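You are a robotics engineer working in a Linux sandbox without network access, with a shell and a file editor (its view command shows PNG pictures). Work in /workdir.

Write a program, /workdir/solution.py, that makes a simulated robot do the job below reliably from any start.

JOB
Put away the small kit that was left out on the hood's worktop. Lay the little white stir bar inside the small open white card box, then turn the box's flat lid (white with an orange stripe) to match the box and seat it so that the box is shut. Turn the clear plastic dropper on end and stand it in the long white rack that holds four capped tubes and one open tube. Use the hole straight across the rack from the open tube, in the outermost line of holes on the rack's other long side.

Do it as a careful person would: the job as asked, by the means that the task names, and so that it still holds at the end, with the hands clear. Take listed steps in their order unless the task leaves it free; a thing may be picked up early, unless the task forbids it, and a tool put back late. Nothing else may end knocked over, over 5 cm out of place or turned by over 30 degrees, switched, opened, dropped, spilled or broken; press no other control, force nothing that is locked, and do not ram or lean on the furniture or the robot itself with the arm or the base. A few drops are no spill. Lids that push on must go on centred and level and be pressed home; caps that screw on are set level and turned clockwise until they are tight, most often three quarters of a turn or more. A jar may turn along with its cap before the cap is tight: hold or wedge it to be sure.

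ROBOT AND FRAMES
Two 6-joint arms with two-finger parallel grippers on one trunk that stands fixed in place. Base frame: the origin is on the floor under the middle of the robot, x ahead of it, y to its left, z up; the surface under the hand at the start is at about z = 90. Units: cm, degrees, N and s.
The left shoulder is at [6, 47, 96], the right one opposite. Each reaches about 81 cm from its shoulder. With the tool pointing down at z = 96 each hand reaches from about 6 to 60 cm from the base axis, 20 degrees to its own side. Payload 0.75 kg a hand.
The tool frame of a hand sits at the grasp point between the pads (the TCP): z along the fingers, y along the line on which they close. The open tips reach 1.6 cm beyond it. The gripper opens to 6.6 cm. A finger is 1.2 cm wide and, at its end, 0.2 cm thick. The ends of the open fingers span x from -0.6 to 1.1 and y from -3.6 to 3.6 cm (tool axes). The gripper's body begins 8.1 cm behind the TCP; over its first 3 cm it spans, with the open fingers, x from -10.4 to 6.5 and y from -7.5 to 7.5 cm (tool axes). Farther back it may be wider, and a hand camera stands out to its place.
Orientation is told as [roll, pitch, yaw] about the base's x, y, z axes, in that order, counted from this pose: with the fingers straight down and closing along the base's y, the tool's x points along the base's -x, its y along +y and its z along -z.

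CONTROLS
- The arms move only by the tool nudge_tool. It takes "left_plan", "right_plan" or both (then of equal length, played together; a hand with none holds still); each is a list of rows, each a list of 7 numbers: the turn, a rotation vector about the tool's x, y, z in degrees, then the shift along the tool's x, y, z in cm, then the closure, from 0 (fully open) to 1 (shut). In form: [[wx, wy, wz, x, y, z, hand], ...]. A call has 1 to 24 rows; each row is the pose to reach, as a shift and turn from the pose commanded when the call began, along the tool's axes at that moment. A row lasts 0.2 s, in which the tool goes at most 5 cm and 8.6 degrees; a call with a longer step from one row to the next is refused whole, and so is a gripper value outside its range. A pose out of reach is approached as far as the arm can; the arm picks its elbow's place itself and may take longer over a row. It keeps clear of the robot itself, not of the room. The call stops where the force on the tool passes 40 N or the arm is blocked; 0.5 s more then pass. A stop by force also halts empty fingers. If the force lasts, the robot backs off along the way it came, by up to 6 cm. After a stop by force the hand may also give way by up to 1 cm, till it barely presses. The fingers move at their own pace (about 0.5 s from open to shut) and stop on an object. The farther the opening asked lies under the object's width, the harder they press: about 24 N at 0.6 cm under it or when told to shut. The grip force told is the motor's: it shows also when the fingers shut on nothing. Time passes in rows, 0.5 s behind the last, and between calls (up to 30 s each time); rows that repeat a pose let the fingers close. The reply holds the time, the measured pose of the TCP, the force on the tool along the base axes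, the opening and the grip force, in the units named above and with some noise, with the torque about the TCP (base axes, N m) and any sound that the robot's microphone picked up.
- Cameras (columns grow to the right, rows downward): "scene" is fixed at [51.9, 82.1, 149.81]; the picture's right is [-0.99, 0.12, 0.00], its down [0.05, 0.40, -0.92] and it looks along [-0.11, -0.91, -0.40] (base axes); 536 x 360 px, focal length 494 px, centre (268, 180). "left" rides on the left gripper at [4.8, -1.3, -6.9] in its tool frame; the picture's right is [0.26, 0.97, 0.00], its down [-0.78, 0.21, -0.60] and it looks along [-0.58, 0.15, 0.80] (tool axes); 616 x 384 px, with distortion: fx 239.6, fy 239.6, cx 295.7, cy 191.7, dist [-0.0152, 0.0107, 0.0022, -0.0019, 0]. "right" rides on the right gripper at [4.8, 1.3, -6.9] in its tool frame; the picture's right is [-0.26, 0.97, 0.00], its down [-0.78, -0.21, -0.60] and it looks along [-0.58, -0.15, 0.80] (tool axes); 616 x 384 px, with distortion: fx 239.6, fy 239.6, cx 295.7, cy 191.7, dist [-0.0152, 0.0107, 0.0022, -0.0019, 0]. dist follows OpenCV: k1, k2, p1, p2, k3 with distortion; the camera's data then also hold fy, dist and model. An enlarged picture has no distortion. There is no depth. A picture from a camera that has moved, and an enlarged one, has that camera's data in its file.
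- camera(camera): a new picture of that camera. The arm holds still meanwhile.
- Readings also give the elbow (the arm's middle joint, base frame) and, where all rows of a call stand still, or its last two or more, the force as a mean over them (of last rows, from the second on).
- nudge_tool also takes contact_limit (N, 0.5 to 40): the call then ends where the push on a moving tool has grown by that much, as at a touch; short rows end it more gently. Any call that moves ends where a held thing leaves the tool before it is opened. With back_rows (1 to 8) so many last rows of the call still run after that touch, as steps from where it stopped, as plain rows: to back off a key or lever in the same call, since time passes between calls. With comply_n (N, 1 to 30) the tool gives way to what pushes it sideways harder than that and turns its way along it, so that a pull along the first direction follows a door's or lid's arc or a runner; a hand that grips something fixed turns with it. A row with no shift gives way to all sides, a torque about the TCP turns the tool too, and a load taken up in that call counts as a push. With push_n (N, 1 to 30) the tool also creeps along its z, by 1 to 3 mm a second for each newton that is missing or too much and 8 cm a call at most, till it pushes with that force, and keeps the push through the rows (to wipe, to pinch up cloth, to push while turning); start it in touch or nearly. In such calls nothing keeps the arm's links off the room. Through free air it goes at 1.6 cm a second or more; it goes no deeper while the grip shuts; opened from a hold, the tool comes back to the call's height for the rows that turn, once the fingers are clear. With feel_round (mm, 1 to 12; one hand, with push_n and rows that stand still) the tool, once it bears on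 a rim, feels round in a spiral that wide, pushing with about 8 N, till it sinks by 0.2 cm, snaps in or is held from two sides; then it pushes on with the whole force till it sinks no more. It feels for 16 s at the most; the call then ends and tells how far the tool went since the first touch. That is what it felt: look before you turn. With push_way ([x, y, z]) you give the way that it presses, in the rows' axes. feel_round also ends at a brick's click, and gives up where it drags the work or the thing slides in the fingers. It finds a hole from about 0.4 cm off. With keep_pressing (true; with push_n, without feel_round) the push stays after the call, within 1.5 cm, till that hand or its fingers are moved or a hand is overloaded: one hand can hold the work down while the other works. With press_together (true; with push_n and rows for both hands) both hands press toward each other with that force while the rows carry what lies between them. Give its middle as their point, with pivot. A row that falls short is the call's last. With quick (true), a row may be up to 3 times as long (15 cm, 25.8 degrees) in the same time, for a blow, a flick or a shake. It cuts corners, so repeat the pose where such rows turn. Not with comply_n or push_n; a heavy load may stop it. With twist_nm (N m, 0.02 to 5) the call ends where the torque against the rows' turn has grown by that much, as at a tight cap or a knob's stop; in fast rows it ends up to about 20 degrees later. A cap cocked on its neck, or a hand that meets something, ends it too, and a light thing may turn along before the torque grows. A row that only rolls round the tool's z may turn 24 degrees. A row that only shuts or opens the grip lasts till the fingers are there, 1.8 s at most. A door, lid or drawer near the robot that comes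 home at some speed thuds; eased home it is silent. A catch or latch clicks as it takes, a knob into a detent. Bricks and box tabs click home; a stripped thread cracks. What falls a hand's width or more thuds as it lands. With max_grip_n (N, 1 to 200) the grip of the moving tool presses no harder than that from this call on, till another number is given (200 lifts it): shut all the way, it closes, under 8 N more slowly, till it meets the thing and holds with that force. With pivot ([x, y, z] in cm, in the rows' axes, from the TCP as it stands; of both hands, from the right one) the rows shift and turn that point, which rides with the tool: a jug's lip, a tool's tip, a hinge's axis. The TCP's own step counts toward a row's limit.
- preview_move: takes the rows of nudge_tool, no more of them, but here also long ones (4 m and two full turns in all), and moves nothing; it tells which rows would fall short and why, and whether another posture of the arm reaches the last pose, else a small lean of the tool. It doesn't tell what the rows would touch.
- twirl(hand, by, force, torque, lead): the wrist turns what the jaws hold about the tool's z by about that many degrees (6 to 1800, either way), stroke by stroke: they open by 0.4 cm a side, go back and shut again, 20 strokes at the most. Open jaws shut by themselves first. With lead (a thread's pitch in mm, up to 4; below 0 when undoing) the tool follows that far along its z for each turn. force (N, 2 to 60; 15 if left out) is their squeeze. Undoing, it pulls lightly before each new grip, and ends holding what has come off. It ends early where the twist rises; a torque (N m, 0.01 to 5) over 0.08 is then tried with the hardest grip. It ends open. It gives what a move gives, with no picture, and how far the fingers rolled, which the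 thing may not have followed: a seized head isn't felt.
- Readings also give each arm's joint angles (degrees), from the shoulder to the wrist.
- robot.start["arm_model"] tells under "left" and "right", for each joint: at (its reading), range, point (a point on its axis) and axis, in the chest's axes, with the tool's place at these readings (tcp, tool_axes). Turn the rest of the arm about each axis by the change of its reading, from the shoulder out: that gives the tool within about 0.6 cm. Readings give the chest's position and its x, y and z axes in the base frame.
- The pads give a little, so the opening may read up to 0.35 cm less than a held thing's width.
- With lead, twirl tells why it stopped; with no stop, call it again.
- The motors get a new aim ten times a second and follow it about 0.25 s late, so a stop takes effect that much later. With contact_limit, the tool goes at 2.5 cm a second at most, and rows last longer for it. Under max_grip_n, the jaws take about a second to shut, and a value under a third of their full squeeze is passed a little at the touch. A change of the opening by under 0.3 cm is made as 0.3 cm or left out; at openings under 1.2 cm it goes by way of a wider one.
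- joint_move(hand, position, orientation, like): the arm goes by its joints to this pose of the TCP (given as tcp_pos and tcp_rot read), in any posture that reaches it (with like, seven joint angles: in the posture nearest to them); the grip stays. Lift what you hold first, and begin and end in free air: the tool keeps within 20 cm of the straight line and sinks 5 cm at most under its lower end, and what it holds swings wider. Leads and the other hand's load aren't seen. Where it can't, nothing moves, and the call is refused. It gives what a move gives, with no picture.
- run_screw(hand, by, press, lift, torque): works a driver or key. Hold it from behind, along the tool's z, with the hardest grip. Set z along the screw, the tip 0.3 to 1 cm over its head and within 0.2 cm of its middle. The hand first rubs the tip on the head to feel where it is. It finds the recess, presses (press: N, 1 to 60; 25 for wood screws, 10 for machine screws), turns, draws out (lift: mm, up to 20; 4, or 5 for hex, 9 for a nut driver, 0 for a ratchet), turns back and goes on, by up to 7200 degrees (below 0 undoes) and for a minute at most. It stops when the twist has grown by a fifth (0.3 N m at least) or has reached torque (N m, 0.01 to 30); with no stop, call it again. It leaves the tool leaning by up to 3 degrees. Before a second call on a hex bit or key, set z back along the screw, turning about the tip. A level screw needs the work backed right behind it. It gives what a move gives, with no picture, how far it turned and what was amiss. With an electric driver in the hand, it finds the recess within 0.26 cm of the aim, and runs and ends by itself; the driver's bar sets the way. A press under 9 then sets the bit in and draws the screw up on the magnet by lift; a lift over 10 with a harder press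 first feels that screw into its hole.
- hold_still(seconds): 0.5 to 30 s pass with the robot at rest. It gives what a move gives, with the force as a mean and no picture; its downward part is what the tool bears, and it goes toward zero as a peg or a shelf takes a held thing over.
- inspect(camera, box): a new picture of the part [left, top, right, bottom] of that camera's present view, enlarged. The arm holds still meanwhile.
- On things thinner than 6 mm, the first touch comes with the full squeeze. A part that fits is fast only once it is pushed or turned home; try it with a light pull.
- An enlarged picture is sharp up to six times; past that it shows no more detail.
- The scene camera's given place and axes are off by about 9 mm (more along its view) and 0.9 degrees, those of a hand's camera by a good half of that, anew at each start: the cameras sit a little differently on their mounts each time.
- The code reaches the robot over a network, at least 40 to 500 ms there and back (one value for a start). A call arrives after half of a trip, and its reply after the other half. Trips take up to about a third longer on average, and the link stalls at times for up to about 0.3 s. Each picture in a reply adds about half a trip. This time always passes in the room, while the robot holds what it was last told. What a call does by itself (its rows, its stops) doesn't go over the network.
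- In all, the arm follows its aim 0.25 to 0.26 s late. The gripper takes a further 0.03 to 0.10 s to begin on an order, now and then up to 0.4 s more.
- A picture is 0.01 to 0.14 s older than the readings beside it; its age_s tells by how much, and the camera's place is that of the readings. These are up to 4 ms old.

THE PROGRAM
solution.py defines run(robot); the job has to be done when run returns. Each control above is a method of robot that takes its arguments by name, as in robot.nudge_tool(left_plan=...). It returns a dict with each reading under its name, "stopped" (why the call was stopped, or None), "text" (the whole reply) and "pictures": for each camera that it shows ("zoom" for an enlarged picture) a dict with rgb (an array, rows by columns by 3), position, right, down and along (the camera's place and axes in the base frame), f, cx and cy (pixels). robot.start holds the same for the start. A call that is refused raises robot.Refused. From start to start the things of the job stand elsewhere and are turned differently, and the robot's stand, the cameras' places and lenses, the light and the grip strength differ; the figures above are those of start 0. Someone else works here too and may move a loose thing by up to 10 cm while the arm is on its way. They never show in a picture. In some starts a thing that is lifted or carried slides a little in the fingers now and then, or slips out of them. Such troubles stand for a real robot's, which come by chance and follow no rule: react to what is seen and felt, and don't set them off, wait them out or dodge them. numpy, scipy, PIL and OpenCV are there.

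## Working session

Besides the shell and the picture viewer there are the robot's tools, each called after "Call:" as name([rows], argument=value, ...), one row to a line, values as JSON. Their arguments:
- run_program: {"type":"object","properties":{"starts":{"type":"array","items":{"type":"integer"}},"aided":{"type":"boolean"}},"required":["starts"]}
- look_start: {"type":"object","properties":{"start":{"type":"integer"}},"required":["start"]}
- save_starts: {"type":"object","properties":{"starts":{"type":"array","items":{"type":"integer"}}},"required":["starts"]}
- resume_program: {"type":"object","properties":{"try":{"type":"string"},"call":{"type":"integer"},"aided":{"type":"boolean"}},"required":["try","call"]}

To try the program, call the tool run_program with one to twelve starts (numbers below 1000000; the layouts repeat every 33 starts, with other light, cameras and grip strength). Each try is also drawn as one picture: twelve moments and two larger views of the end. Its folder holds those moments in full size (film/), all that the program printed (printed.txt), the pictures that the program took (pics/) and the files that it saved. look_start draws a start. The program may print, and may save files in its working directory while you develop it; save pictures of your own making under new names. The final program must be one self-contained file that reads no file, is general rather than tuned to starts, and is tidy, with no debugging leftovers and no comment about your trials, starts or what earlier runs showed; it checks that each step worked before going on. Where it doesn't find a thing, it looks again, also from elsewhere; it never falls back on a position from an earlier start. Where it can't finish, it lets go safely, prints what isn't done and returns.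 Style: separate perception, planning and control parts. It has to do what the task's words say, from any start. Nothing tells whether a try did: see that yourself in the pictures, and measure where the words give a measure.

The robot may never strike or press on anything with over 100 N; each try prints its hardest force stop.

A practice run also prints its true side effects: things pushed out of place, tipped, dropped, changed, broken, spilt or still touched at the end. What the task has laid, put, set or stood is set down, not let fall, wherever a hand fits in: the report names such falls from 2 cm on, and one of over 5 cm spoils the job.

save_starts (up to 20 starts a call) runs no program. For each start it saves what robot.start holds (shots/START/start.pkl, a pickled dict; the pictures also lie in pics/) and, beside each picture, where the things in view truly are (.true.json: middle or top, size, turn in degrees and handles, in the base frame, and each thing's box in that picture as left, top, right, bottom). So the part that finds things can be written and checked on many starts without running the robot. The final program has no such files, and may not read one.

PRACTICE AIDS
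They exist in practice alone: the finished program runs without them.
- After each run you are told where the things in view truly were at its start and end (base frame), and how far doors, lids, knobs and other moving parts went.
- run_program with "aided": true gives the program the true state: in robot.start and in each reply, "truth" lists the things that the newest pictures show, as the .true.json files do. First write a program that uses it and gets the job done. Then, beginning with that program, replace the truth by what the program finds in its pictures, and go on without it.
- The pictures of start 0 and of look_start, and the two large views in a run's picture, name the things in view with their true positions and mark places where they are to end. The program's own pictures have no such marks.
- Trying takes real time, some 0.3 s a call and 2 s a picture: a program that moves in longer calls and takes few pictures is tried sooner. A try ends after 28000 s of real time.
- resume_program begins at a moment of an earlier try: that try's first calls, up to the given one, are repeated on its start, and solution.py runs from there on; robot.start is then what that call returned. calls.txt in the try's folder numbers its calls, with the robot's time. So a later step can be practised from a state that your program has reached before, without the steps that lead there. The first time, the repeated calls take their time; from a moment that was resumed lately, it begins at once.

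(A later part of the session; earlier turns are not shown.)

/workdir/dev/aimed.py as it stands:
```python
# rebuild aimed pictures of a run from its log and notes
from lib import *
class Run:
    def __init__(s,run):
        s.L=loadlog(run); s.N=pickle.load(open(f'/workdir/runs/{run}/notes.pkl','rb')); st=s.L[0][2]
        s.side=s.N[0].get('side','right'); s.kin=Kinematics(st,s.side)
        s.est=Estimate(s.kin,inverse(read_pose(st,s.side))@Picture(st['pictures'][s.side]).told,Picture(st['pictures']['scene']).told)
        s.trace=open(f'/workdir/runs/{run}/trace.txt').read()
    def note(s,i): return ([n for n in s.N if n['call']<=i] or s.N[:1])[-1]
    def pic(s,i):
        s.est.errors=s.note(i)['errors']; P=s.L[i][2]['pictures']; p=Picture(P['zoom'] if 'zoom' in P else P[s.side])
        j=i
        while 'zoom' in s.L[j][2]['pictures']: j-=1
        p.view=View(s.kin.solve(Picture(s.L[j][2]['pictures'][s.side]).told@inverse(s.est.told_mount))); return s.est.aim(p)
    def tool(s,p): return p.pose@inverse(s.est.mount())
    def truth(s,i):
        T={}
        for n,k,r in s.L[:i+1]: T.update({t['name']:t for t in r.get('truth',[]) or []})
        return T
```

Call:
run_program(starts=[51,55,56,59,50,52], aided=true)

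```text
start 51: the program ran to its end; ended at 201 s after 83 calls; force stops 0; side effects: dropper is still touched; picture: runs/041_start51/film.png
truly, at the start (base frame, cm): stir bar middle [47.8, -10.7, 90.5], turned 63.0 degrees; indicator paper box middle [37.4, -2.7, 91.4], turned 68.0 degrees; dropper middle [54.8, 4.6, 90.7], turned 100.0 degrees; sample rack front hole top [65.2, -6.5, 90.5], turned -92.0 degrees; funnel clamp middle [43.7, -67.1, 111.0], turned -131.0 degrees; funnel adaptor middle [46.2, -64.3, 107.9], turned -131.0 degrees; filter cake middle [46.6, -63.7, 116.7], turned -89.0 degrees; filter funnel middle [46.5, -63.8, 118.7], turned -104.0 degrees; stand clamp thumb screw middle [50.6, -64.2, 111.0], turned to 0.0 degrees (shut 0.0, open 720.0); filter flask middle [46.9, -63.6, 99.6], turned -131.0 degrees; spare hose middle [38.0, -81.2, 89.1]; retort stand middle [47.9, -61.5, 121.0], turned -90.0 degrees; box lid middle [43.0, 5.0, 90.1], turned -90.0 degrees; pliers middle [42.4, -89.0, 90.7], turned 178.0 degrees; pliers handle middle [41.3, -91.8, 90.6], turned to 0.0 degrees (shut 0.0, open 24.0); spout cap middle [56.5, -96.4, 103.2], turned -172.0 degrees
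truly, at the end (base frame, cm): stir bar middle [47.8, -10.7, 90.5], turned 63.0 degrees; indicator paper box middle [37.4, -2.7, 91.4], turned 68.0 degrees; dropper middle [57.4, 0.7, 102.4], turned 140.0 degrees; sample rack front hole top [65.2, -6.5, 90.5], turned -92.0 degrees; tube cap middle [70.9, -8.6, 99.9], turned -120.0 degrees; tube cap middle [70.8, -10.5, 99.9], turned -105.0 degrees; blank tube middle [70.9, -6.7, 94.5], turned -90.0 degrees; sample rack middle [68.1, -5.7, 92.6], turned -92.0 degrees; sample tube middle [70.9, -8.6, 95.3], turned -120.0 degrees; tube cap middle [70.8, -12.4, 99.9], turned -70.0 degrees; sample tube middle [70.8, -10.5, 95.3], turned -105.0 degrees; tube cap middle [70.7, -14.3, 99.9], turned -115.0 degrees; sample tube middle [70.8, -12.4, 95.3], turned -70.0 degrees; sample tube middle [70.7, -14.3, 95.3], turned -115.0 degrees; box lid middle [43.0, 5.0, 90.1], turned -90.0 degrees; large flask middle [49.8, -26.0, 110.1], turned -104.0 degrees
truly, parts that move: stand clamp thumb screw turns from 0 (shut) to 720 (open) degrees: 0 at the start, 0 to 0 on the way, 0 at the end; pliers handle turns from 0 (shut) to 24 (open) degrees: 0 at the start, 0 to 0 on the way, 0 at the end; stir knob turns from 0 (shut) to 270 (open) degrees: 90 at the start, 90 to 90 on the way, 90 at the end; hotplate power switch turns from -11 (shut) to 11 (open) degrees: 11 at the start, 11 to 11 on the way, 11 at the end; heat knob turns from 0 (shut) to 270 (open) degrees: 0 at the start, 0 to 0 on the way, 0 at the end
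536, in _np2
    g=_np(job,place)
  File "solution.py", line 2244, in near_to_place
    goal, layout = self.aim_load(place), world.layout(host)
                   ~~~~~~~~~~~~~^^^^^^^
  File "solution.py", line 2232, in aim_load
    raise Trouble(f"the {self.load.shape.name} cannot be brought to its place as it is held")
<run_path>.Trouble: the dropper cannot be brought to its place as it is held

[83] Traceback (most recent call last):
  File "solution.py", line 2502, in run
    try: _run(_L)
         ~~~~^^^^
  File "solution.py", line 2526, i cpu 38s calls 84

start 55: the program ran to its end; ended at 143 s after 55 calls; force stops 1, the hardest at 40 N; side effects: dropper is still touched; picture: runs/041_start55/film.png
truly, at the start (base frame, cm): stir bar middle [40.6, 1.8, 90.5], turned -60.0 degrees; indicator paper box middle [40.4, -5.8, 91.3], turned 93.0 degrees; dropper middle [47.9, 5.2, 90.7], turned 63.0 degrees; sample rack front hole top [60.2, -1.5, 90.5], turned -92.0 degrees; heat knob middle [32.9, -16.5, 96.6], turned to 0.0 degrees (shut 0.0, open 270.0); thermometer middle [44.8, -21.4, 116.6], turned -135.0 degrees; large flask middle [44.8, -21.0, 110.1], turned -104.0 degrees; box lid middle [38.0, 10.0, 90.1], turned -90.0 degrees; stir knob middle [32.9, -26.0, 96.6], turned to 90.0 degrees (shut 0.0, open 270.0); hotplate stirrer middle [41.3, -21.2, 115.0], turned -90.0 degrees; rubber stopper middle [61.0, 32.0, 103.7], turned -60.0 degrees; tube cap middle [65.7, -9.3, 99.9], turned -115.0 degrees; tube cap middle [65.8, -7.4, 99.9], turned -70.0 degrees; tube cap middle [65.8, -5.5, 99.9], turned -105.0 degrees; tube cap middle [65.9, -3.6, 99.9], turned -120.0 degrees; sample rack middle [63.1, -0.7, 92.6], turned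 -92.0 degrees
truly, at the end (base frame, cm): stir bar middle [40.6, 1.8, 90.5], turned -60.0 degrees; indicator paper box middle [40.4, -5.8, 91.3], turned 93.0 degrees; dropper middle [48.8, 1.9, 97.7], turned 102.0 degrees; sample rack front hole top [60.2, -1.5, 90.5], turned -92.0 degrees; sample rack middle [63.1, -0.7, 92.6], turned -92.0 degrees; box lid middle [38.0, 10.0, 90.1], turned -90.0 degrees; tube cap middle [65.9, -3.6, 99.9], turned -120.0 degrees; blank tube middle [65.9, -1.7, 94.5], turned -90.0 degrees; sample tube middle [65.9, -3.6, 95.3], turned -120.0 degrees; tube cap middle [65.8, -5.5, 99.9], turned -105.0 degrees; sample tube middle [65.8, -5.5, 95.3], turned -105.0 degrees; tube cap middle [65.8, -7.4, 99.9], turned -70.0 degrees; sample tube middle [65.8, -7.4, 95.3], turned -70.0 degrees; tube cap middle [65.7, -9.3, 99.9], turned -115.0 degrees; sample tube middle [65.7, -9.3, 95.3], turned -115.0 degrees; large flask middle [44.8, -21.0, 110.1], turned -104.0 degrees
truly, parts that move: heat knob turns from 0 (shut) to 270 (open) degrees: 0 at the start, 0 to 0 on the way, 0 at the end; stir knob turns from 0 (shut) to 270 (open) degrees: 90 at the start, 90 to 90 on the way, 90 at the end
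~~~~~~~~^^^^^^^^^^^^^^^^^^^^^^^^^^^^^^^^^^^^^^^^^^^^^^^^^^^^^^^^
  File "solution.py", line 1815, in call
    raise Trouble(f"a move was cut short ({self.reading['stopped'] or 'out of reach'})")
<run_path>.Trouble: a move was cut short (stopped in row 19 (right hand): the force on the tool passed its limit at 40 N (the readings are from after the stop); the commanded pose is now the measured one)

[55] Traceback (most recent call last):
  File "solution.py", line 2502, in run
    try: _run(_L)
         ~~~~^^^^
  File "solution.py", line 2526, i cpu 32s calls 56

start 56: the program ran to its end; ended at 661 s after 318 calls; force stops 0; side effects: none; picture: runs/041_start56/film.png
truly, at the start (base frame, cm): stir bar middle [37.5, -17.5, 90.5], turned -7.0 degrees; indicator paper box middle [33.3, -7.3, 91.4], turned -7.0 degrees; dropper middle [46.9, -9.7, 90.7], turned 81.0 degrees; sample rack front hole top [60.2, -11.5, 90.5], turned -92.0 degrees; heat knob middle [32.9, -26.5, 96.6], turned to 0.0 degrees (shut 0.0, open 270.0); thermometer middle [44.8, -31.4, 116.6], turned -135.0 degrees; large flask middle [44.8, -31.0, 110.1], turned -104.0 degrees; stir knob middle [32.9, -36.0, 96.6], turned to 90.0 degrees (shut 0.0, open 270.0); hotplate stirrer middle [41.3, -31.2, 115.0], turned -90.0 degrees; box lid middle [38.0, 0.0, 90.1], turned -90.0 degrees; small beaker middle [60.0, 46.0, 93.6], turned -125.0 degrees; tube cap middle [65.7, -19.3, 99.9], turned -115.0 degrees; tube cap middle [65.8, -17.4, 99.9], turned -70.0 degrees; rubber stopper middle [61.0, 22.0, 103.7], turned -60.0 degrees; teaspoon middle [58.5, 65.5, 90.7], turned -84.0 degrees; tube cap middle [65.8, -15.5, 99.9], turned -105.0 degrees
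truly, at the end (base frame, cm): stir bar middle [37.5, -17.5, 90.5], turned -7.0 degrees; indicator paper box middle [33.3, -7.3, 91.4], turned -7.0 degrees; dropper middle [58.9, -10.7, 97.9], turned -1.0 degrees; sample rack front hole top [60.2, -11.1, 90.5], turned -92.0 degrees; tube cap middle [65.8, -15.1, 99.9], turned -106.0 degrees; tube cap middle [65.8, -13.2, 99.9], turned -121.0 degrees; tube cap middle [65.7, -17.0, 99.9], turned -71.0 degrees; tube cap middle [65.6, -18.9, 99.9], turned -116.0 degrees; sample tube middle [65.8, -15.2, 95.3], turned -106.0 degrees; sample tube middle [65.8, -13.3, 95.3], turned -121.0 degrees; sample tube middle [65.7, -17.0, 95.3], turned -71.0 degrees; sample tube middle [65.6, -18.9, 95.3], turned -116.0 degrees; blank tube middle [65.9, -11.4, 94.5], turned -91.0 degrees; sample rack middle [63.1, -10.3, 92.6], turned -92.0 degrees; large flask middle [44.8, -31.0, 110.1], turned -104.0 degrees; hotplate stirrer middle [41.3, -31.2, 115.0], turned -90.0 degrees
truly, parts that move: heat knob turns from 0 (shut) to 270 (open) degrees: 0 at the start, 0 to 0 on the way, 0 at the end; stir knob turns from 0 (shut) to 270 (open) degrees: 90 at the start, 90 to 90 on the way, 90 at the end
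 cpu 38s calls 319

start 59: the program ran to its end; ended at 702 s after 328 calls; force stops 0; side effects: none; picture: runs/041_start59/film.png
truly, at the start (base frame, cm): stir bar middle [40.7, -15.9, 90.5], turned -27.0 degrees; indicator paper box middle [49.3, -23.7, 91.3], turned -166.0 degrees; dropper middle [51.8, -4.5, 90.7], turned 105.0 degrees; sample rack front hole top [65.2, -16.5, 90.5], turned -92.0 degrees; heat knob middle [37.9, -31.5, 96.6], turned to 0.0 degrees (shut 0.0, open 270.0); large flask middle [49.8, -36.0, 110.1], turned -104.0 degrees; thermometer middle [49.8, -36.4, 116.6], turned -135.0 degrees; hotplate stirrer middle [46.3, -36.2, 115.0], turned -90.0 degrees; box lid middle [43.0, -5.0, 90.1], turned -90.0 degrees; small beaker middle [65.0, 41.0, 93.6], turned -125.0 degrees; teaspoon middle [63.5, 60.5, 90.7], turned -84.0 degrees; battery balance tare key middle [70.1, 49.0, 93.6], slid to -0.0 (shut 0.0, open 0.2); rubber stopper middle [66.0, 17.0, 103.7], turned -60.0 degrees; medium beaker middle [68.0, 73.0, 94.8], turned -62.0 degrees; mixer cup middle [77.0, 30.0, 100.0], slid to -0.0 (shut 0.0, open 0.4); small flask middle [66.0, 17.0, 96.8], turned -60.0 degrees
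truly, at the end (base frame, cm): stir bar middle [40.7, -15.9, 90.5], turned -27.0 degrees; indicator paper box middle [49.3, -23.7, 91.3], turned -166.0 degrees; dropper middle [64.0, -17.0, 97.6], turned 48.0 degrees; sample rack front hole top [65.3, -15.9, 90.5], turned -91.0 degrees; tube cap middle [70.9, -19.8, 99.9], turned -105.0 degrees; tube cap middle [71.0, -17.9, 99.9], turned -120.0 degrees; tube cap middle [70.9, -21.7, 99.9], turned -70.0 degrees; tube cap middle [70.9, -23.6, 99.9], turned -115.0 degrees; sample tube middle [70.9, -19.8, 95.3], turned -105.0 degrees; sample tube middle [71.0, -17.9, 95.3], turned -120.0 degrees; sample tube middle [70.9, -21.7, 95.3], turned -70.0 degrees; sample tube middle [70.8, -23.6, 95.3], turned -115.0 degrees; blank tube middle [71.0, -16.0, 94.5], turned -90.0 degrees; sample rack middle [68.2, -15.0, 92.6], turned -91.0 degrees; large flask middle [49.8, -36.0, 110.1], turned -104.0 degrees; hotplate stirrer middle [46.3, -36.2, 115.0], turned -90.0 degrees
truly, parts that move: heat knob turns from 0 (shut) to 270 (open) degrees: 0 at the start, 0 to 0 on the way, 0 at the end; battery balance tare key slides from 0 (shut) to 2 (open) mm: -0 at the start, -0 to -0 on the way, -0 at the end; mixer cup slides from 0 (shut) to 4 (open) mm: -0 at the start, -0 to -0 on the way, -0 at the end; stir knob turns from 0 (shut) to 270 (open) degrees: 90 at the start, 90 to 90 on the way, 90 at the end
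 cpu 38s calls 329

start 50: the program ran to its end; ended at 665 s after 364 calls; force stops 0; side effects: none; picture: runs/041_start50/film.png
truly, at the start (base frame, cm): stir bar middle [39.3, -28.8, 90.5], turned 96.0 degrees; indicator paper box middle [49.0, -24.5, 91.3], turned -82.0 degrees; dropper middle [55.0, -18.0, 90.7], turned -90.0 degrees; sample rack front hole top [65.2, -21.5, 90.5], turned -92.0 degrees; large flask middle [49.8, -41.0, 110.1], turned -104.0 degrees; heat knob middle [37.9, -36.5, 96.6], turned to 0.0 degrees (shut 0.0, open 270.0); stir knob middle [37.9, -46.0, 96.6], turned to 90.0 degrees (shut 0.0, open 270.0); hotplate stirrer middle [46.3, -41.2, 115.0], turned -90.0 degrees; teaspoon middle [63.5, 55.5, 90.7], turned -84.0 degrees; small beaker middle [65.0, 36.0, 93.6], turned -125.0 degrees; battery balance tare key middle [70.1, 44.0, 93.6], slid to -0.0 (shut 0.0, open 0.2); tube cap middle [70.7, -29.3, 99.9], turned -115.0 degrees; box lid middle [43.0, -10.0, 90.1], turned -90.0 degrees; tube cap middle [70.8, -27.4, 99.9], turned -70.0 degrees; medium beaker middle [68.0, 68.0, 94.8], turned -62.0 degrees; tube cap middle [70.8, -25.5, 99.9], turned -105.0 degrees
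truly, at the end (base frame, cm): stir bar middle [39.3, -28.8, 90.5], turned 96.0 degrees; indicator paper box middle [49.0, -24.5, 91.3], turned -82.0 degrees; dropper middle [64.7, -20.4, 98.2], turned 15.0 degrees; sample rack front hole top [65.5, -21.1, 90.5], turned -91.0 degrees; tube cap middle [71.2, -25.0, 99.9], turned -104.0 degrees; tube cap middle [71.3, -23.1, 99.9], turned -119.0 degrees; tube cap middle [71.2, -26.9, 99.9], turned -69.0 degrees; tube cap middle [71.2, -28.8, 99.9], turned -114.0 degrees; sample tube middle [71.2, -25.0, 95.3], turned -104.0 degrees; sample tube middle [71.2, -23.1, 95.3], turned -119.0 degrees; sample tube middle [71.2, -26.9, 95.3], turned -69.0 degrees; sample tube middle [71.2, -28.8, 95.3], turned -114.0 degrees; blank tube middle [71.3, -21.2, 94.5], turned -89.0 degrees; sample rack middle [68.4, -20.1, 92.6], turned -91.0 degrees; large flask middle [49.8, -41.0, 110.1], turned -104.0 degrees; hotplate stirrer middle [46.3, -41.2, 115.0], turned -90.0 degrees
truly, parts that move: heat knob turns from 0 (shut) to 270 (open) degrees: 0 at the start, 0 to 0 on the way, 0 at the end; stir knob turns from 0 (shut) to 270 (open) degrees: 90 at the start, 90 to 90 on the way, 90 at the end; battery balance tare key slides from 0 (shut) to 2 (open) mm: -0 at the start, -0 to -0 on the way, -0 at the end
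 cpu 49s calls 365

start 52: the program ran to its end; ended at 654 s after 339 calls; force stops 0; side effects: none; picture: runs/041_start52/film.png
truly, at the start (base frame, cm): stir bar middle [45.1, -23.0, 90.5], turned -12.0 degrees; indicator paper box middle [37.4, -14.8, 91.4], turned 118.0 degrees; dropper middle [53.7, -10.8, 90.7], turned 76.0 degrees; sample rack front hole top [65.2, -16.5, 90.5], turned -92.0 degrees; heat knob middle [37.9, -31.5, 96.6], turned to 0.0 degrees (shut 0.0, open 270.0); large flask middle [49.8, -36.0, 110.1], turned -104.0 degrees; stir knob middle [37.9, -41.0, 96.6], turned to 90.0 degrees (shut 0.0, open 270.0); thermometer middle [49.8, -36.4, 116.6], turned -135.0 degrees; hotplate stirrer middle [46.3, -36.2, 115.0], turned -90.0 degrees; small beaker middle [65.0, 41.0, 93.6], turned -125.0 degrees; teaspoon middle [63.5, 60.5, 90.7], turned -84.0 degrees; box lid middle [43.0, -5.0, 90.1], turned -90.0 degrees; battery balance tare key middle [70.1, 49.1, 93.6], slid to -0.0 (shut 0.0, open 0.2); tube cap middle [70.7, -24.3, 99.9], turned -115.0 degrees; tube cap middle [70.8, -22.4, 99.9], turned -70.0 degrees; tube cap middle [70.8, -20.5, 99.9], turned -105.0 degrees
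truly, at the end (base frame, cm): stir bar middle [45.1, -23.0, 90.5], turned -12.0 degrees; indicator paper box middle [37.4, -14.8, 91.4], turned 118.0 degrees; dropper middle [65.5, -14.8, 97.5], turned -137.0 degrees; sample rack front hole top [64.4, -16.2, 90.5], turned -89.0 degrees; tube cap middle [70.3, -19.9, 99.9], turned -102.0 degrees; tube cap middle [70.2, -18.0, 99.9], turned -117.0 degrees; tube cap middle [70.4, -23.7, 99.9], turned -112.0 degrees; sample tube middle [70.3, -19.9, 95.3], turned -102.0 degrees; sample tube middle [70.2, -18.0, 95.3], turned -117.0 degrees; sample tube middle [70.3, -21.8, 95.3], turned -67.0 degrees; sample tube middle [70.4, -23.7, 95.3], turned -112.0 degrees; blank tube middle [70.2, -16.1, 94.5], turned -87.0 degrees; sample rack middle [67.3, -15.2, 92.6], turned -89.0 degrees; large flask middle [49.8, -36.0, 110.1], turned -104.0 degrees; hotplate stirrer middle [46.3, -36.2, 115.0], turned -90.0 degrees; hotplate cord middle [82.1, -27.9, 91.7]
truly, parts that move: heat knob turns from 0 (shut) to 270 (open) degrees: 0 at the start, 0 to 0 on the way, 0 at the end; stir knob turns from 0 (shut) to 270 (open) degrees: 90 at the start, 90 to 90 on the way, 90 at the end; battery balance tare key slides from 0 (shut) to 2 (open) mm: -0 at the start, -0 to -0 on the way, -0 at the end; hotplate power switch turns from -11 (shut) to 11 (open) degrees: 11 at the start, 11 to 11 on the way, 11 at the end
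 cpu 40s calls 340
```

```bash
cd /workdir; grep "exp " runs/041_start*/trace.txt | cut -c1-220; dev/x /workdir/dev/rel.py 041
```

```text
runs/041_start50/trace.txt:[143] exp (-2.7, -0.5) tilt 89 yaw -133.0 c [-0.5  0.7  7.8] rack [68.1, -20.6, 92.6] -> tilt 91 yaw -72.0 c [-0.7  0.7  7.7] rack [68.1, -20.6, 92.6] seen 8.72
runs/041_start50/trace.txt:[172] exp (-2.7, -0.5) tilt 85 yaw -160.0 c [-0.2  0.6  7.7] rack [67.7, -20.6, 92.6] -> tilt 76 yaw -139.0 c [1.1 1.3 7. ] rack [67.7, -20.6, 92.6] seen 27.97
runs/041_start50/trace.txt:[205] exp (-2.7, 0.5) tilt 91 yaw -92.0 c [-0.1  0.6  7.7] rack [68.0, -20.5, 92.6] -> tilt 110 yaw -34.0 c [-1.4  1.2  7.1] rack [68.0, -20.5, 92.6] seen 25.88
runs/041_start50/trace.txt:[237] exp (-2.7, -0.5) tilt 91 yaw -118.0 c [-0.5  0.8  7.7] rack [68.2, -20.4, 92.6] -> tilt 91 yaw -118.0 c [-0.4  0.8  7.7] rack [68.2, -20.4, 92.6] seen 4.47
runs/041_start50/trace.txt:[267] exp (-2.7, 0.5) tilt 89 yaw 160.0 c [-0.1  0.7  7.7] rack [68.2, -20.4, 92.6] -> tilt 90 yaw -148.0 c [0.  0.8 7.7] rack [68.2, -20.4, 92.6] seen 7.49
runs/041_start50/trace.txt:[299] exp (-4, -0.5) tilt 91 yaw -54.0 c [-0.2  0.7  7.7] rack [68.3, -20.1, 92.6] -> tilt 106 yaw -22.0 c [-1.4  0.5  7.2] rack [68.3, -20.1, 92.6] seen 17.86
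runs/041_start50/trace.txt:[330] exp (-1.5, -0.5) tilt 91 yaw 13.0 c [-0.6  0.4  7.7] rack [68.4, -20.2, 92.6] -> tilt 115 yaw -48.0 c [-1.3  1.5  6.9] rack [68.4, -20.2, 92.6] seen 28.11
runs/041_start50/trace.txt:[364] exp (-4, 0.5) tilt 91 yaw 10.0 c [-0.3  0.8  7.7] rack [68.4, -20.1, 92.6] -> tilt 91 yaw 15.0 c [-0.8  0.7  7.7] rack [68.4, -20.1, 92.6] seen 5.83
runs/041_start52/trace.txt:[114] exp (-2.7, -0.5) tilt 87 yaw -105.0 c [-0.6  0.5  7.7] rack [68.1, -15.5, 92.6] -> tilt 88 yaw -85.0 c [-0.7  0.5  7.7] rack [68.1, -15.5, 92.6] seen 7.49
runs/041_start52/trace.txt:[146] exp (-2.7, -0.5) tilt 83 yaw -150.0 c [-0.1  0.5  7.7] rack [67.4, -15.4, 92.6] -> tilt 70 yaw -170.0 c [1.2 0.5 7.4] rack [67.4, -15.4, 92.6] seen 18.5
runs/041_start52/trace.txt:[179] exp (-2.7, 0.5) tilt 86 yaw -135.0 c [-0.1  0.5  7.8] rack [67.5, -15.4, 92.6] -> tilt 64 yaw -137.0 c [1.1 1.3 7.1] rack [67.5, -15.4, 92.6] seen 25.66
runs/041_start52/trace.txt:[213] exp (-2.7, -0.5) tilt 87 yaw -145.0 c [-0.4  0.6  7.8] rack [67.8, -15.3, 92.6] -> tilt 68 yaw -168.0 c [1.2 0.7 7.4] rack [67.8, -15.3, 92.6] seen 18.85
runs/041_start52/trace.txt:[244] exp (-2.7, 0.5) tilt 86 yaw -154.0 c [-0.2  0.6  7.7] rack [67.8, -15.3, 92.6] -> tilt 76 yaw -137.0 c [1.1 1.4 7. ] rack [67.8, -15.3, 92.6] seen 27.05
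runs/041_start52/trace.txt:[279] exp (-4, -0.5) tilt 90 yaw -130.0 c [-0.1  0.8  7.7] rack [67.7, -15.2, 92.6] -> tilt 90 yaw -130.0 c [-0.1  0.8  7.7] rack [67.7, -15.1, 92.6] seen 12.75
runs/041_start52/trace.txt:[307] exp (-1.5, -0.5) tilt 81 yaw -179.0 c [0.4 0.4 7.7] rack [67.1, -15.1, 92.6] -> tilt 74 yaw -174.0 c [1.2 0.5 7.4] rack [67.1, -15.1, 92.6] seen 16.82
runs/041_start52/trace.txt:[339] exp (-4, 0.5) tilt 89 yaw -134.0 c [0.1 0.5 7.7] rack [67.3, -15.2, 92.6] -> tilt 80 yaw -137.0 c [1.1 1.4 7. ] rack [67.3, -15.2, 92.6] seen 26.14
runs/041_start56/trace.txt:[108] exp (-2.7, -0.5) tilt 89 yaw -106.0 c [-0.6  0.6  7.7] rack [63.1, -10.5, 92.6] -> tilt 91 yaw -72.0 c [-0.7  0.6  7.7] rack [63.1, -10.5, 92.6] seen 7.03
runs/041_start56/trace.txt:[137] exp (-2.7, -0.5) tilt 86 yaw -138.0 c [-0.4  0.6  7.8] rack [62.8, -10.5, 92.6] -> tilt 70 yaw -138.0 c [1.1 1.4 7. ] rack [62.8, -10.5, 92.6] seen 27.74
runs/041_start56/trace.txt:[168] exp (-2.7, 0.5) tilt 88 yaw -151.0 c [-0.1  0.7  7.7] rack [63.0, -10.4, 92.6] -> tilt 89 yaw -146.0 c [-0.1  0.7  7.8] rack [63.0, -10.4, 92.6] seen 4.77
runs/041_start56/trace.txt:[199] exp (-2.7, -0.5) tilt 90 yaw -72.0 c [-0.3  0.7  7.7] rack [63.0, -10.4, 92.6] -> tilt 101 yaw 25.0 c [-1.5 -0.2  7.3] rack [63.0, -10.4, 92.6] seen 20.48
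runs/041_start56/trace.txt:[230] exp (-2.7, 0.5) tilt 89 yaw -136.0 c [-0.5  0.7  7.7] rack [63.1, -10.4, 92.6] -> tilt 91 yaw -104.0 c [-0.6  1.   7.7] rack [63.1, -10.4, 92.6] seen 11.18
runs/041_start56/trace.txt:[258] exp (-4, -0.5) tilt 86 yaw -150.0 c [-0.2  0.7  7.7] rack [62.7, -10.4, 92.6] -> tilt 76 yaw -140.0 c [1.1 1.3 7. ] rack [62.7, -10.4, 92.6] seen 27.56
runs/041_start56/trace.txt:[289] exp (-1.5, -0.5) tilt 89 yaw 176.0 c [-0.1  0.4  7.7] rack [63.1, -10.3, 92.6] -> tilt 114 yaw -50.0 c [-1.2  1.5  6.9] rack [63.1, -10.3, 92.6] seen 27.99
runs/041_start56/trace.txt:[318] exp (-4, 0.5) tilt 91 yaw -26.0 c [-0.1  0.8  7.8] rack [63.1, -10.3, 92.6] -> tilt 90 yaw -1.0 c [-1.3  0.4  7.4] rack [63.1, -10.3, 92.6] seen 19.24
runs/041_start59/trace.txt:[108] exp (-2.7, -0.5) tilt 88 yaw -133.0 c [-0.3  0.6  7.7] rack [68.1, -15.7, 92.6] -> tilt 88 yaw -134.0 c [-0.3  0.6  7.8] rack [68.1, -15.6, 92.6] seen 3.26
runs/041_start59/trace.txt:[136] exp (-2.7, -0.5) tilt 87 yaw -141.0 c [-0.5  0.7  7.7] rack [67.8, -15.5, 92.6] -> tilt 69 yaw -138.0 c [1.1 1.3 7. ] rack [67.8, -15.5, 92.6] seen 26.27
runs/041_start59/trace.txt:[168] exp (-2.7, 0.5) tilt 85 yaw -158.0 c [-0.2  0.7  7.7] rack [67.8, -15.5, 92.6] -> tilt 71 yaw -171.0 c [1.2 0.8 7.4] rack [67.8, -15.5, 92.6] seen 21.48
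runs/041_start59/trace.txt:[196] exp (-2.7, -0.5) tilt 91 yaw -48.0 c [-0.1  0.6  7.9] rack [67.9, -15.3, 92.6] -> tilt 100 yaw 0.0 c [-1.4  0.6  7.3] rack [67.9, -15.3, 92.6] seen 20.04
runs/041_start59/trace.txt:[230] exp (-2.7, 0.5) tilt 90 yaw -153.0 c [-0.2  0.5  7.7] rack [68.0, -15.2, 92.6] -> tilt 98 yaw -111.0 c [0.3 1.6 7.3] rack [68.0, -15.2, 92.6] seen 25.29
runs/041_start59/trace.txt:[263] exp (-4, -0.5) tilt 93 yaw -18.0 c [-0.3  0.7  7.7] rack [68.4, -15.1, 92.6] -> tilt 95 yaw -5.0 c [-1.3  0.6  7.3] rack [68.4, -15.1, 92.6] seen 19.61
runs/041_start59/trace.txt:[299] exp (-1.5, -0.5) tilt 89 yaw 98.0 c [-0.4  0.2  7.7] rack [68.2, -15.1, 92.6] -> tilt 104 yaw -97.0 c [-0.4  1.6  7.3] rack [68.2, -15.1, 92.6] seen 24.66
runs/041_start59/trace.txt:[328] exp (-4, 0.5) tilt 90 yaw 28.0 c [-0.2  0.6  7.7] rack [68.2, -15.0, 92.6] -> tilt 69 yaw 48.0 c [-1.3 -1.1  7.1] rack [68.2, -15.0, 92.6] seen 27.59
BAD 22
41/50   164 pre [-0.2  0.6  7.7] y -160 t 85 post [1.1 1.3 7. ] y -139 t 76  tips [0.15 0.69 7.06] dip 37 hd -2 d [-0.06  0.02 -0.1 ] w0.62
41/50   197 pre [-0.1  0.6  7.7] y  -92 t 91 post [-1.4  1.2  7.1] y  -34 t110 late tips [0.36 0.79 7.14] dip 26 hd 5 d [-0.01  0.01  0.01] w0.62
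41/50   291 pre [-0.2  0.7  7.7] y  -54 t 91 post [-1.4  0.5  7.2] y  -22 t106 late tips [0.14 1.26 7.06] dip 40 hd 39 d [-0.05  0.03  0.  ] w0.65
41/50   322 pre [-0.6  0.4  7.7] y   13 t 91 post [-1.3  1.5  6.9] y  -48 t115 late tips [0.19 0.64 7.39] dip 37 hd -1 d [ 0.01 -0.02 -0.38] w0.65
41/52   138 pre [-0.1  0.5  7.7] y -150 t 83 post [1.2 0.5 7.4] y -170 t 70  tips [0.35 0.78 7.18] dip 36 hd -1 d [-0.02 -0.04  0.02] w0.62
41/52   171 pre [-0.1  0.5  7.8] y -135 t 86 post [1.1 1.3 7.1] y -137 t 64  tips [0.35 0.8  6.19] dip 33 hd 11 d [-0.   -0.01 -0.  ] w0.66
41/52   205 pre [-0.4  0.6  7.8] y -145 t 87 post [1.2 0.7 7.4] y -168 t 68  tips [0.49 0.8  7.36] dip 25 hd 5 d [0.   0.01 0.02] w0.62
41/52   236 pre [-0.2  0.6  7.7] y -154 t 86 post [1.1 1.4 7. ] y -137 t 76  tips [0.59 0.81 7.43] dip 26 hd 10 d [-0.    0.01  0.01] w0.62
41/52   299 pre [0.4 0.4 7.7] y -179 t 81 post [1.2 0.5 7.4] y -174 t 74  tips [0.34 0.62 7.  ] dip 37 hd -1 d [-0.01 -0.04  0.02] w0.62
41/52   331 pre [0.1 0.5 7.7] y -134 t 89 post [1.1 1.4 7. ] y -137 t 80  tips [0.22 1.17 6.98] dip 35 hd 34 d [0.01 0.03 0.03] w0.59
41/56   129 pre [-0.4  0.6  7.8] y -138 t 86 post [1.1 1.4 7. ] y -138 t 70  tips [0.37 0.97 7.21] dip 37 hd 16 d [-0.01 -0.01  0.01] w0.61
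41/56   191 pre [-0.3  0.7  7.7] y  -72 t 90 post [-1.5 -0.2  7.3] y   25 t101  tips [0.13 0.96 7.17] dip 39 hd 28 d [ 0.05 -0.06  0.04] w0.65
41/56   250 pre [-0.2  0.7  7.7] y -150 t 86 post [1.1 1.3 7. ] y -140 t 76  tips [0.38 1.14 6.96] dip 37 hd 15 d [-0.01 -0.03 -0.01] w0.61
41/56   281 pre [-0.1  0.4  7.7] y  176 t 89 post [-1.2  1.5  6.9] y  -50 t114 late tips [0.52 0.66 7.07] dip 25 hd 11 d [-0.    0.01 -0.01] w0.61
41/56   310 pre [-0.1  0.8  7.8] y  -26 t 91 post [-1.3  0.4  7.4] y   -1 t 90 late tips [0.17 1.11 7.14] dip 40 hd 34 d [ 0.07 -0.08 -0.01] w0.65
41/59   128 pre [-0.5  0.7  7.7] y -141 t 87 post [1.1 1.3 7. ] y -138 t 69  tips [0.32 0.88 7.61] dip 37 hd 10 d [-0.01  0.01  0.01] w0.64
41/59   160 pre [-0.2  0.7  7.7] y -158 t 85 post [1.2 0.8 7.4] y -171 t 71  tips [0.56 0.82 7.28] dip 21 hd 5 d [ 0.    0.02 -0.02] w0.62
41/59   188 pre [-0.1  0.6  7.9] y  -48 t 91 post [-1.4  0.6  7.3] y    0 t100  tips [0.36 0.82 7.29] dip 26 hd 5 d [0.03 0.   0.04] w0.62
41/59   222 pre [-0.2  0.5  7.7] y -153 t 90 post [0.3 1.6 7.3] y -111 t 98 late tips [0.44 0.8  7.24] dip 38 hd 4 d [0.01 0.01 0.01] w0.62
41/59   255 pre [-0.3  0.7  7.7] y  -18 t 93 post [-1.3  0.6  7.3] y   -5 t 95  tips [0.26 1.02 6.91] dip 32 hd 9 d [-0.02  0.02  0.  ] w0.62
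41/59   291 pre [-0.4  0.2  7.7] y   98 t 89 post [-0.4  1.6  7.3] y  -97 t104 late tips [0.01 0.5  6.97] dip 37 hd -1 d [0.   0.01 0.02] w0.6
41/59   320 pre [-0.2  0.6  7.7] y   28 t 90 post [-1.3 -1.1  7.1] y   48 t 69  tips [0.26 1.22 6.53] dip 35 hd 34 d [-0.    0.01  0.01] w0.62
GOOD 10
41/50   135 pre [-0.5  0.7  7.8] y -133 t 89 post [-0.7  0.7  7.7] y  -72 t 91  tips [-0.18  0.69  7.55] dip 37 hd -14 d [ 0.04  0.01 -0.18] w0.65
41/50   228 pre [-0.5  0.8  7.7] y -118 t 91 post [-0.4  0.8  7.7] y -118 t 91  tips [0.05 1.17 6.88] dip 39 hd 40 d [-0.04  0.03 -0.02] w0.65
41/50   258 pre [-0.1  0.7  7.7] y  160 t 89 post [0.  0.8 7.7] y -148 t 90  tips [0.33 1.01 7.25] dip 39 hd 40 d [-0.05  0.02  0.  ] w0.65
41/50   355 pre [-0.3  0.8  7.7] y   10 t 91 post [-0.8  0.7  7.7] y   15 t 91  tips [0.2  1.3  6.86] dip 41 hd 39 d [-0.04  0.02  0.01] w0.6
41/52   106 pre [-0.6  0.5  7.7] y -105 t 87 post [-0.7  0.5  7.7] y  -85 t 88  tips [-0.11  0.78  7.4 ] dip 39 hd 34 d [-0.05 -0.02 -0.03] w0.66
41/52   271 pre [-0.1  0.8  7.7] y -130 t 90 post [-0.1  0.8  7.7] y -130 t 90  tips [0.51 1.03 6.89] dip 19 hd 5 d [ 0.01 -0.    0.01] w0.62
41/56   100 pre [-0.6  0.6  7.7] y -106 t 89 post [-0.7  0.6  7.7] y  -72 t 91  tips [-0.09  0.75  6.32] dip 20 hd 11 d [ 0.   -0.01 -0.01] w0.61
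41/56   160 pre [-0.1  0.7  7.7] y -151 t 88 post [-0.1  0.7  7.8] y -146 t 89  tips [0.64 0.92 7.28] dip 26 hd 11 d [-0.01  0.02  0.01] w0.65
41/56   222 pre [-0.5  0.7  7.7] y -136 t 89 post [-0.6  1.   7.7] y -104 t 91  tips [0.29 0.75 7.02] dip 38 hd -2 d [-0.01 -0.02 -0.  ] w0.61
41/59   100 pre [-0.3  0.6  7.7] y -133 t 88 post [-0.3  0.6  7.8] y -134 t 88  tips [-0.05  0.59  7.52] dip 37 hd -2 d [ 0.01 -0.    0.02] w0.64
```

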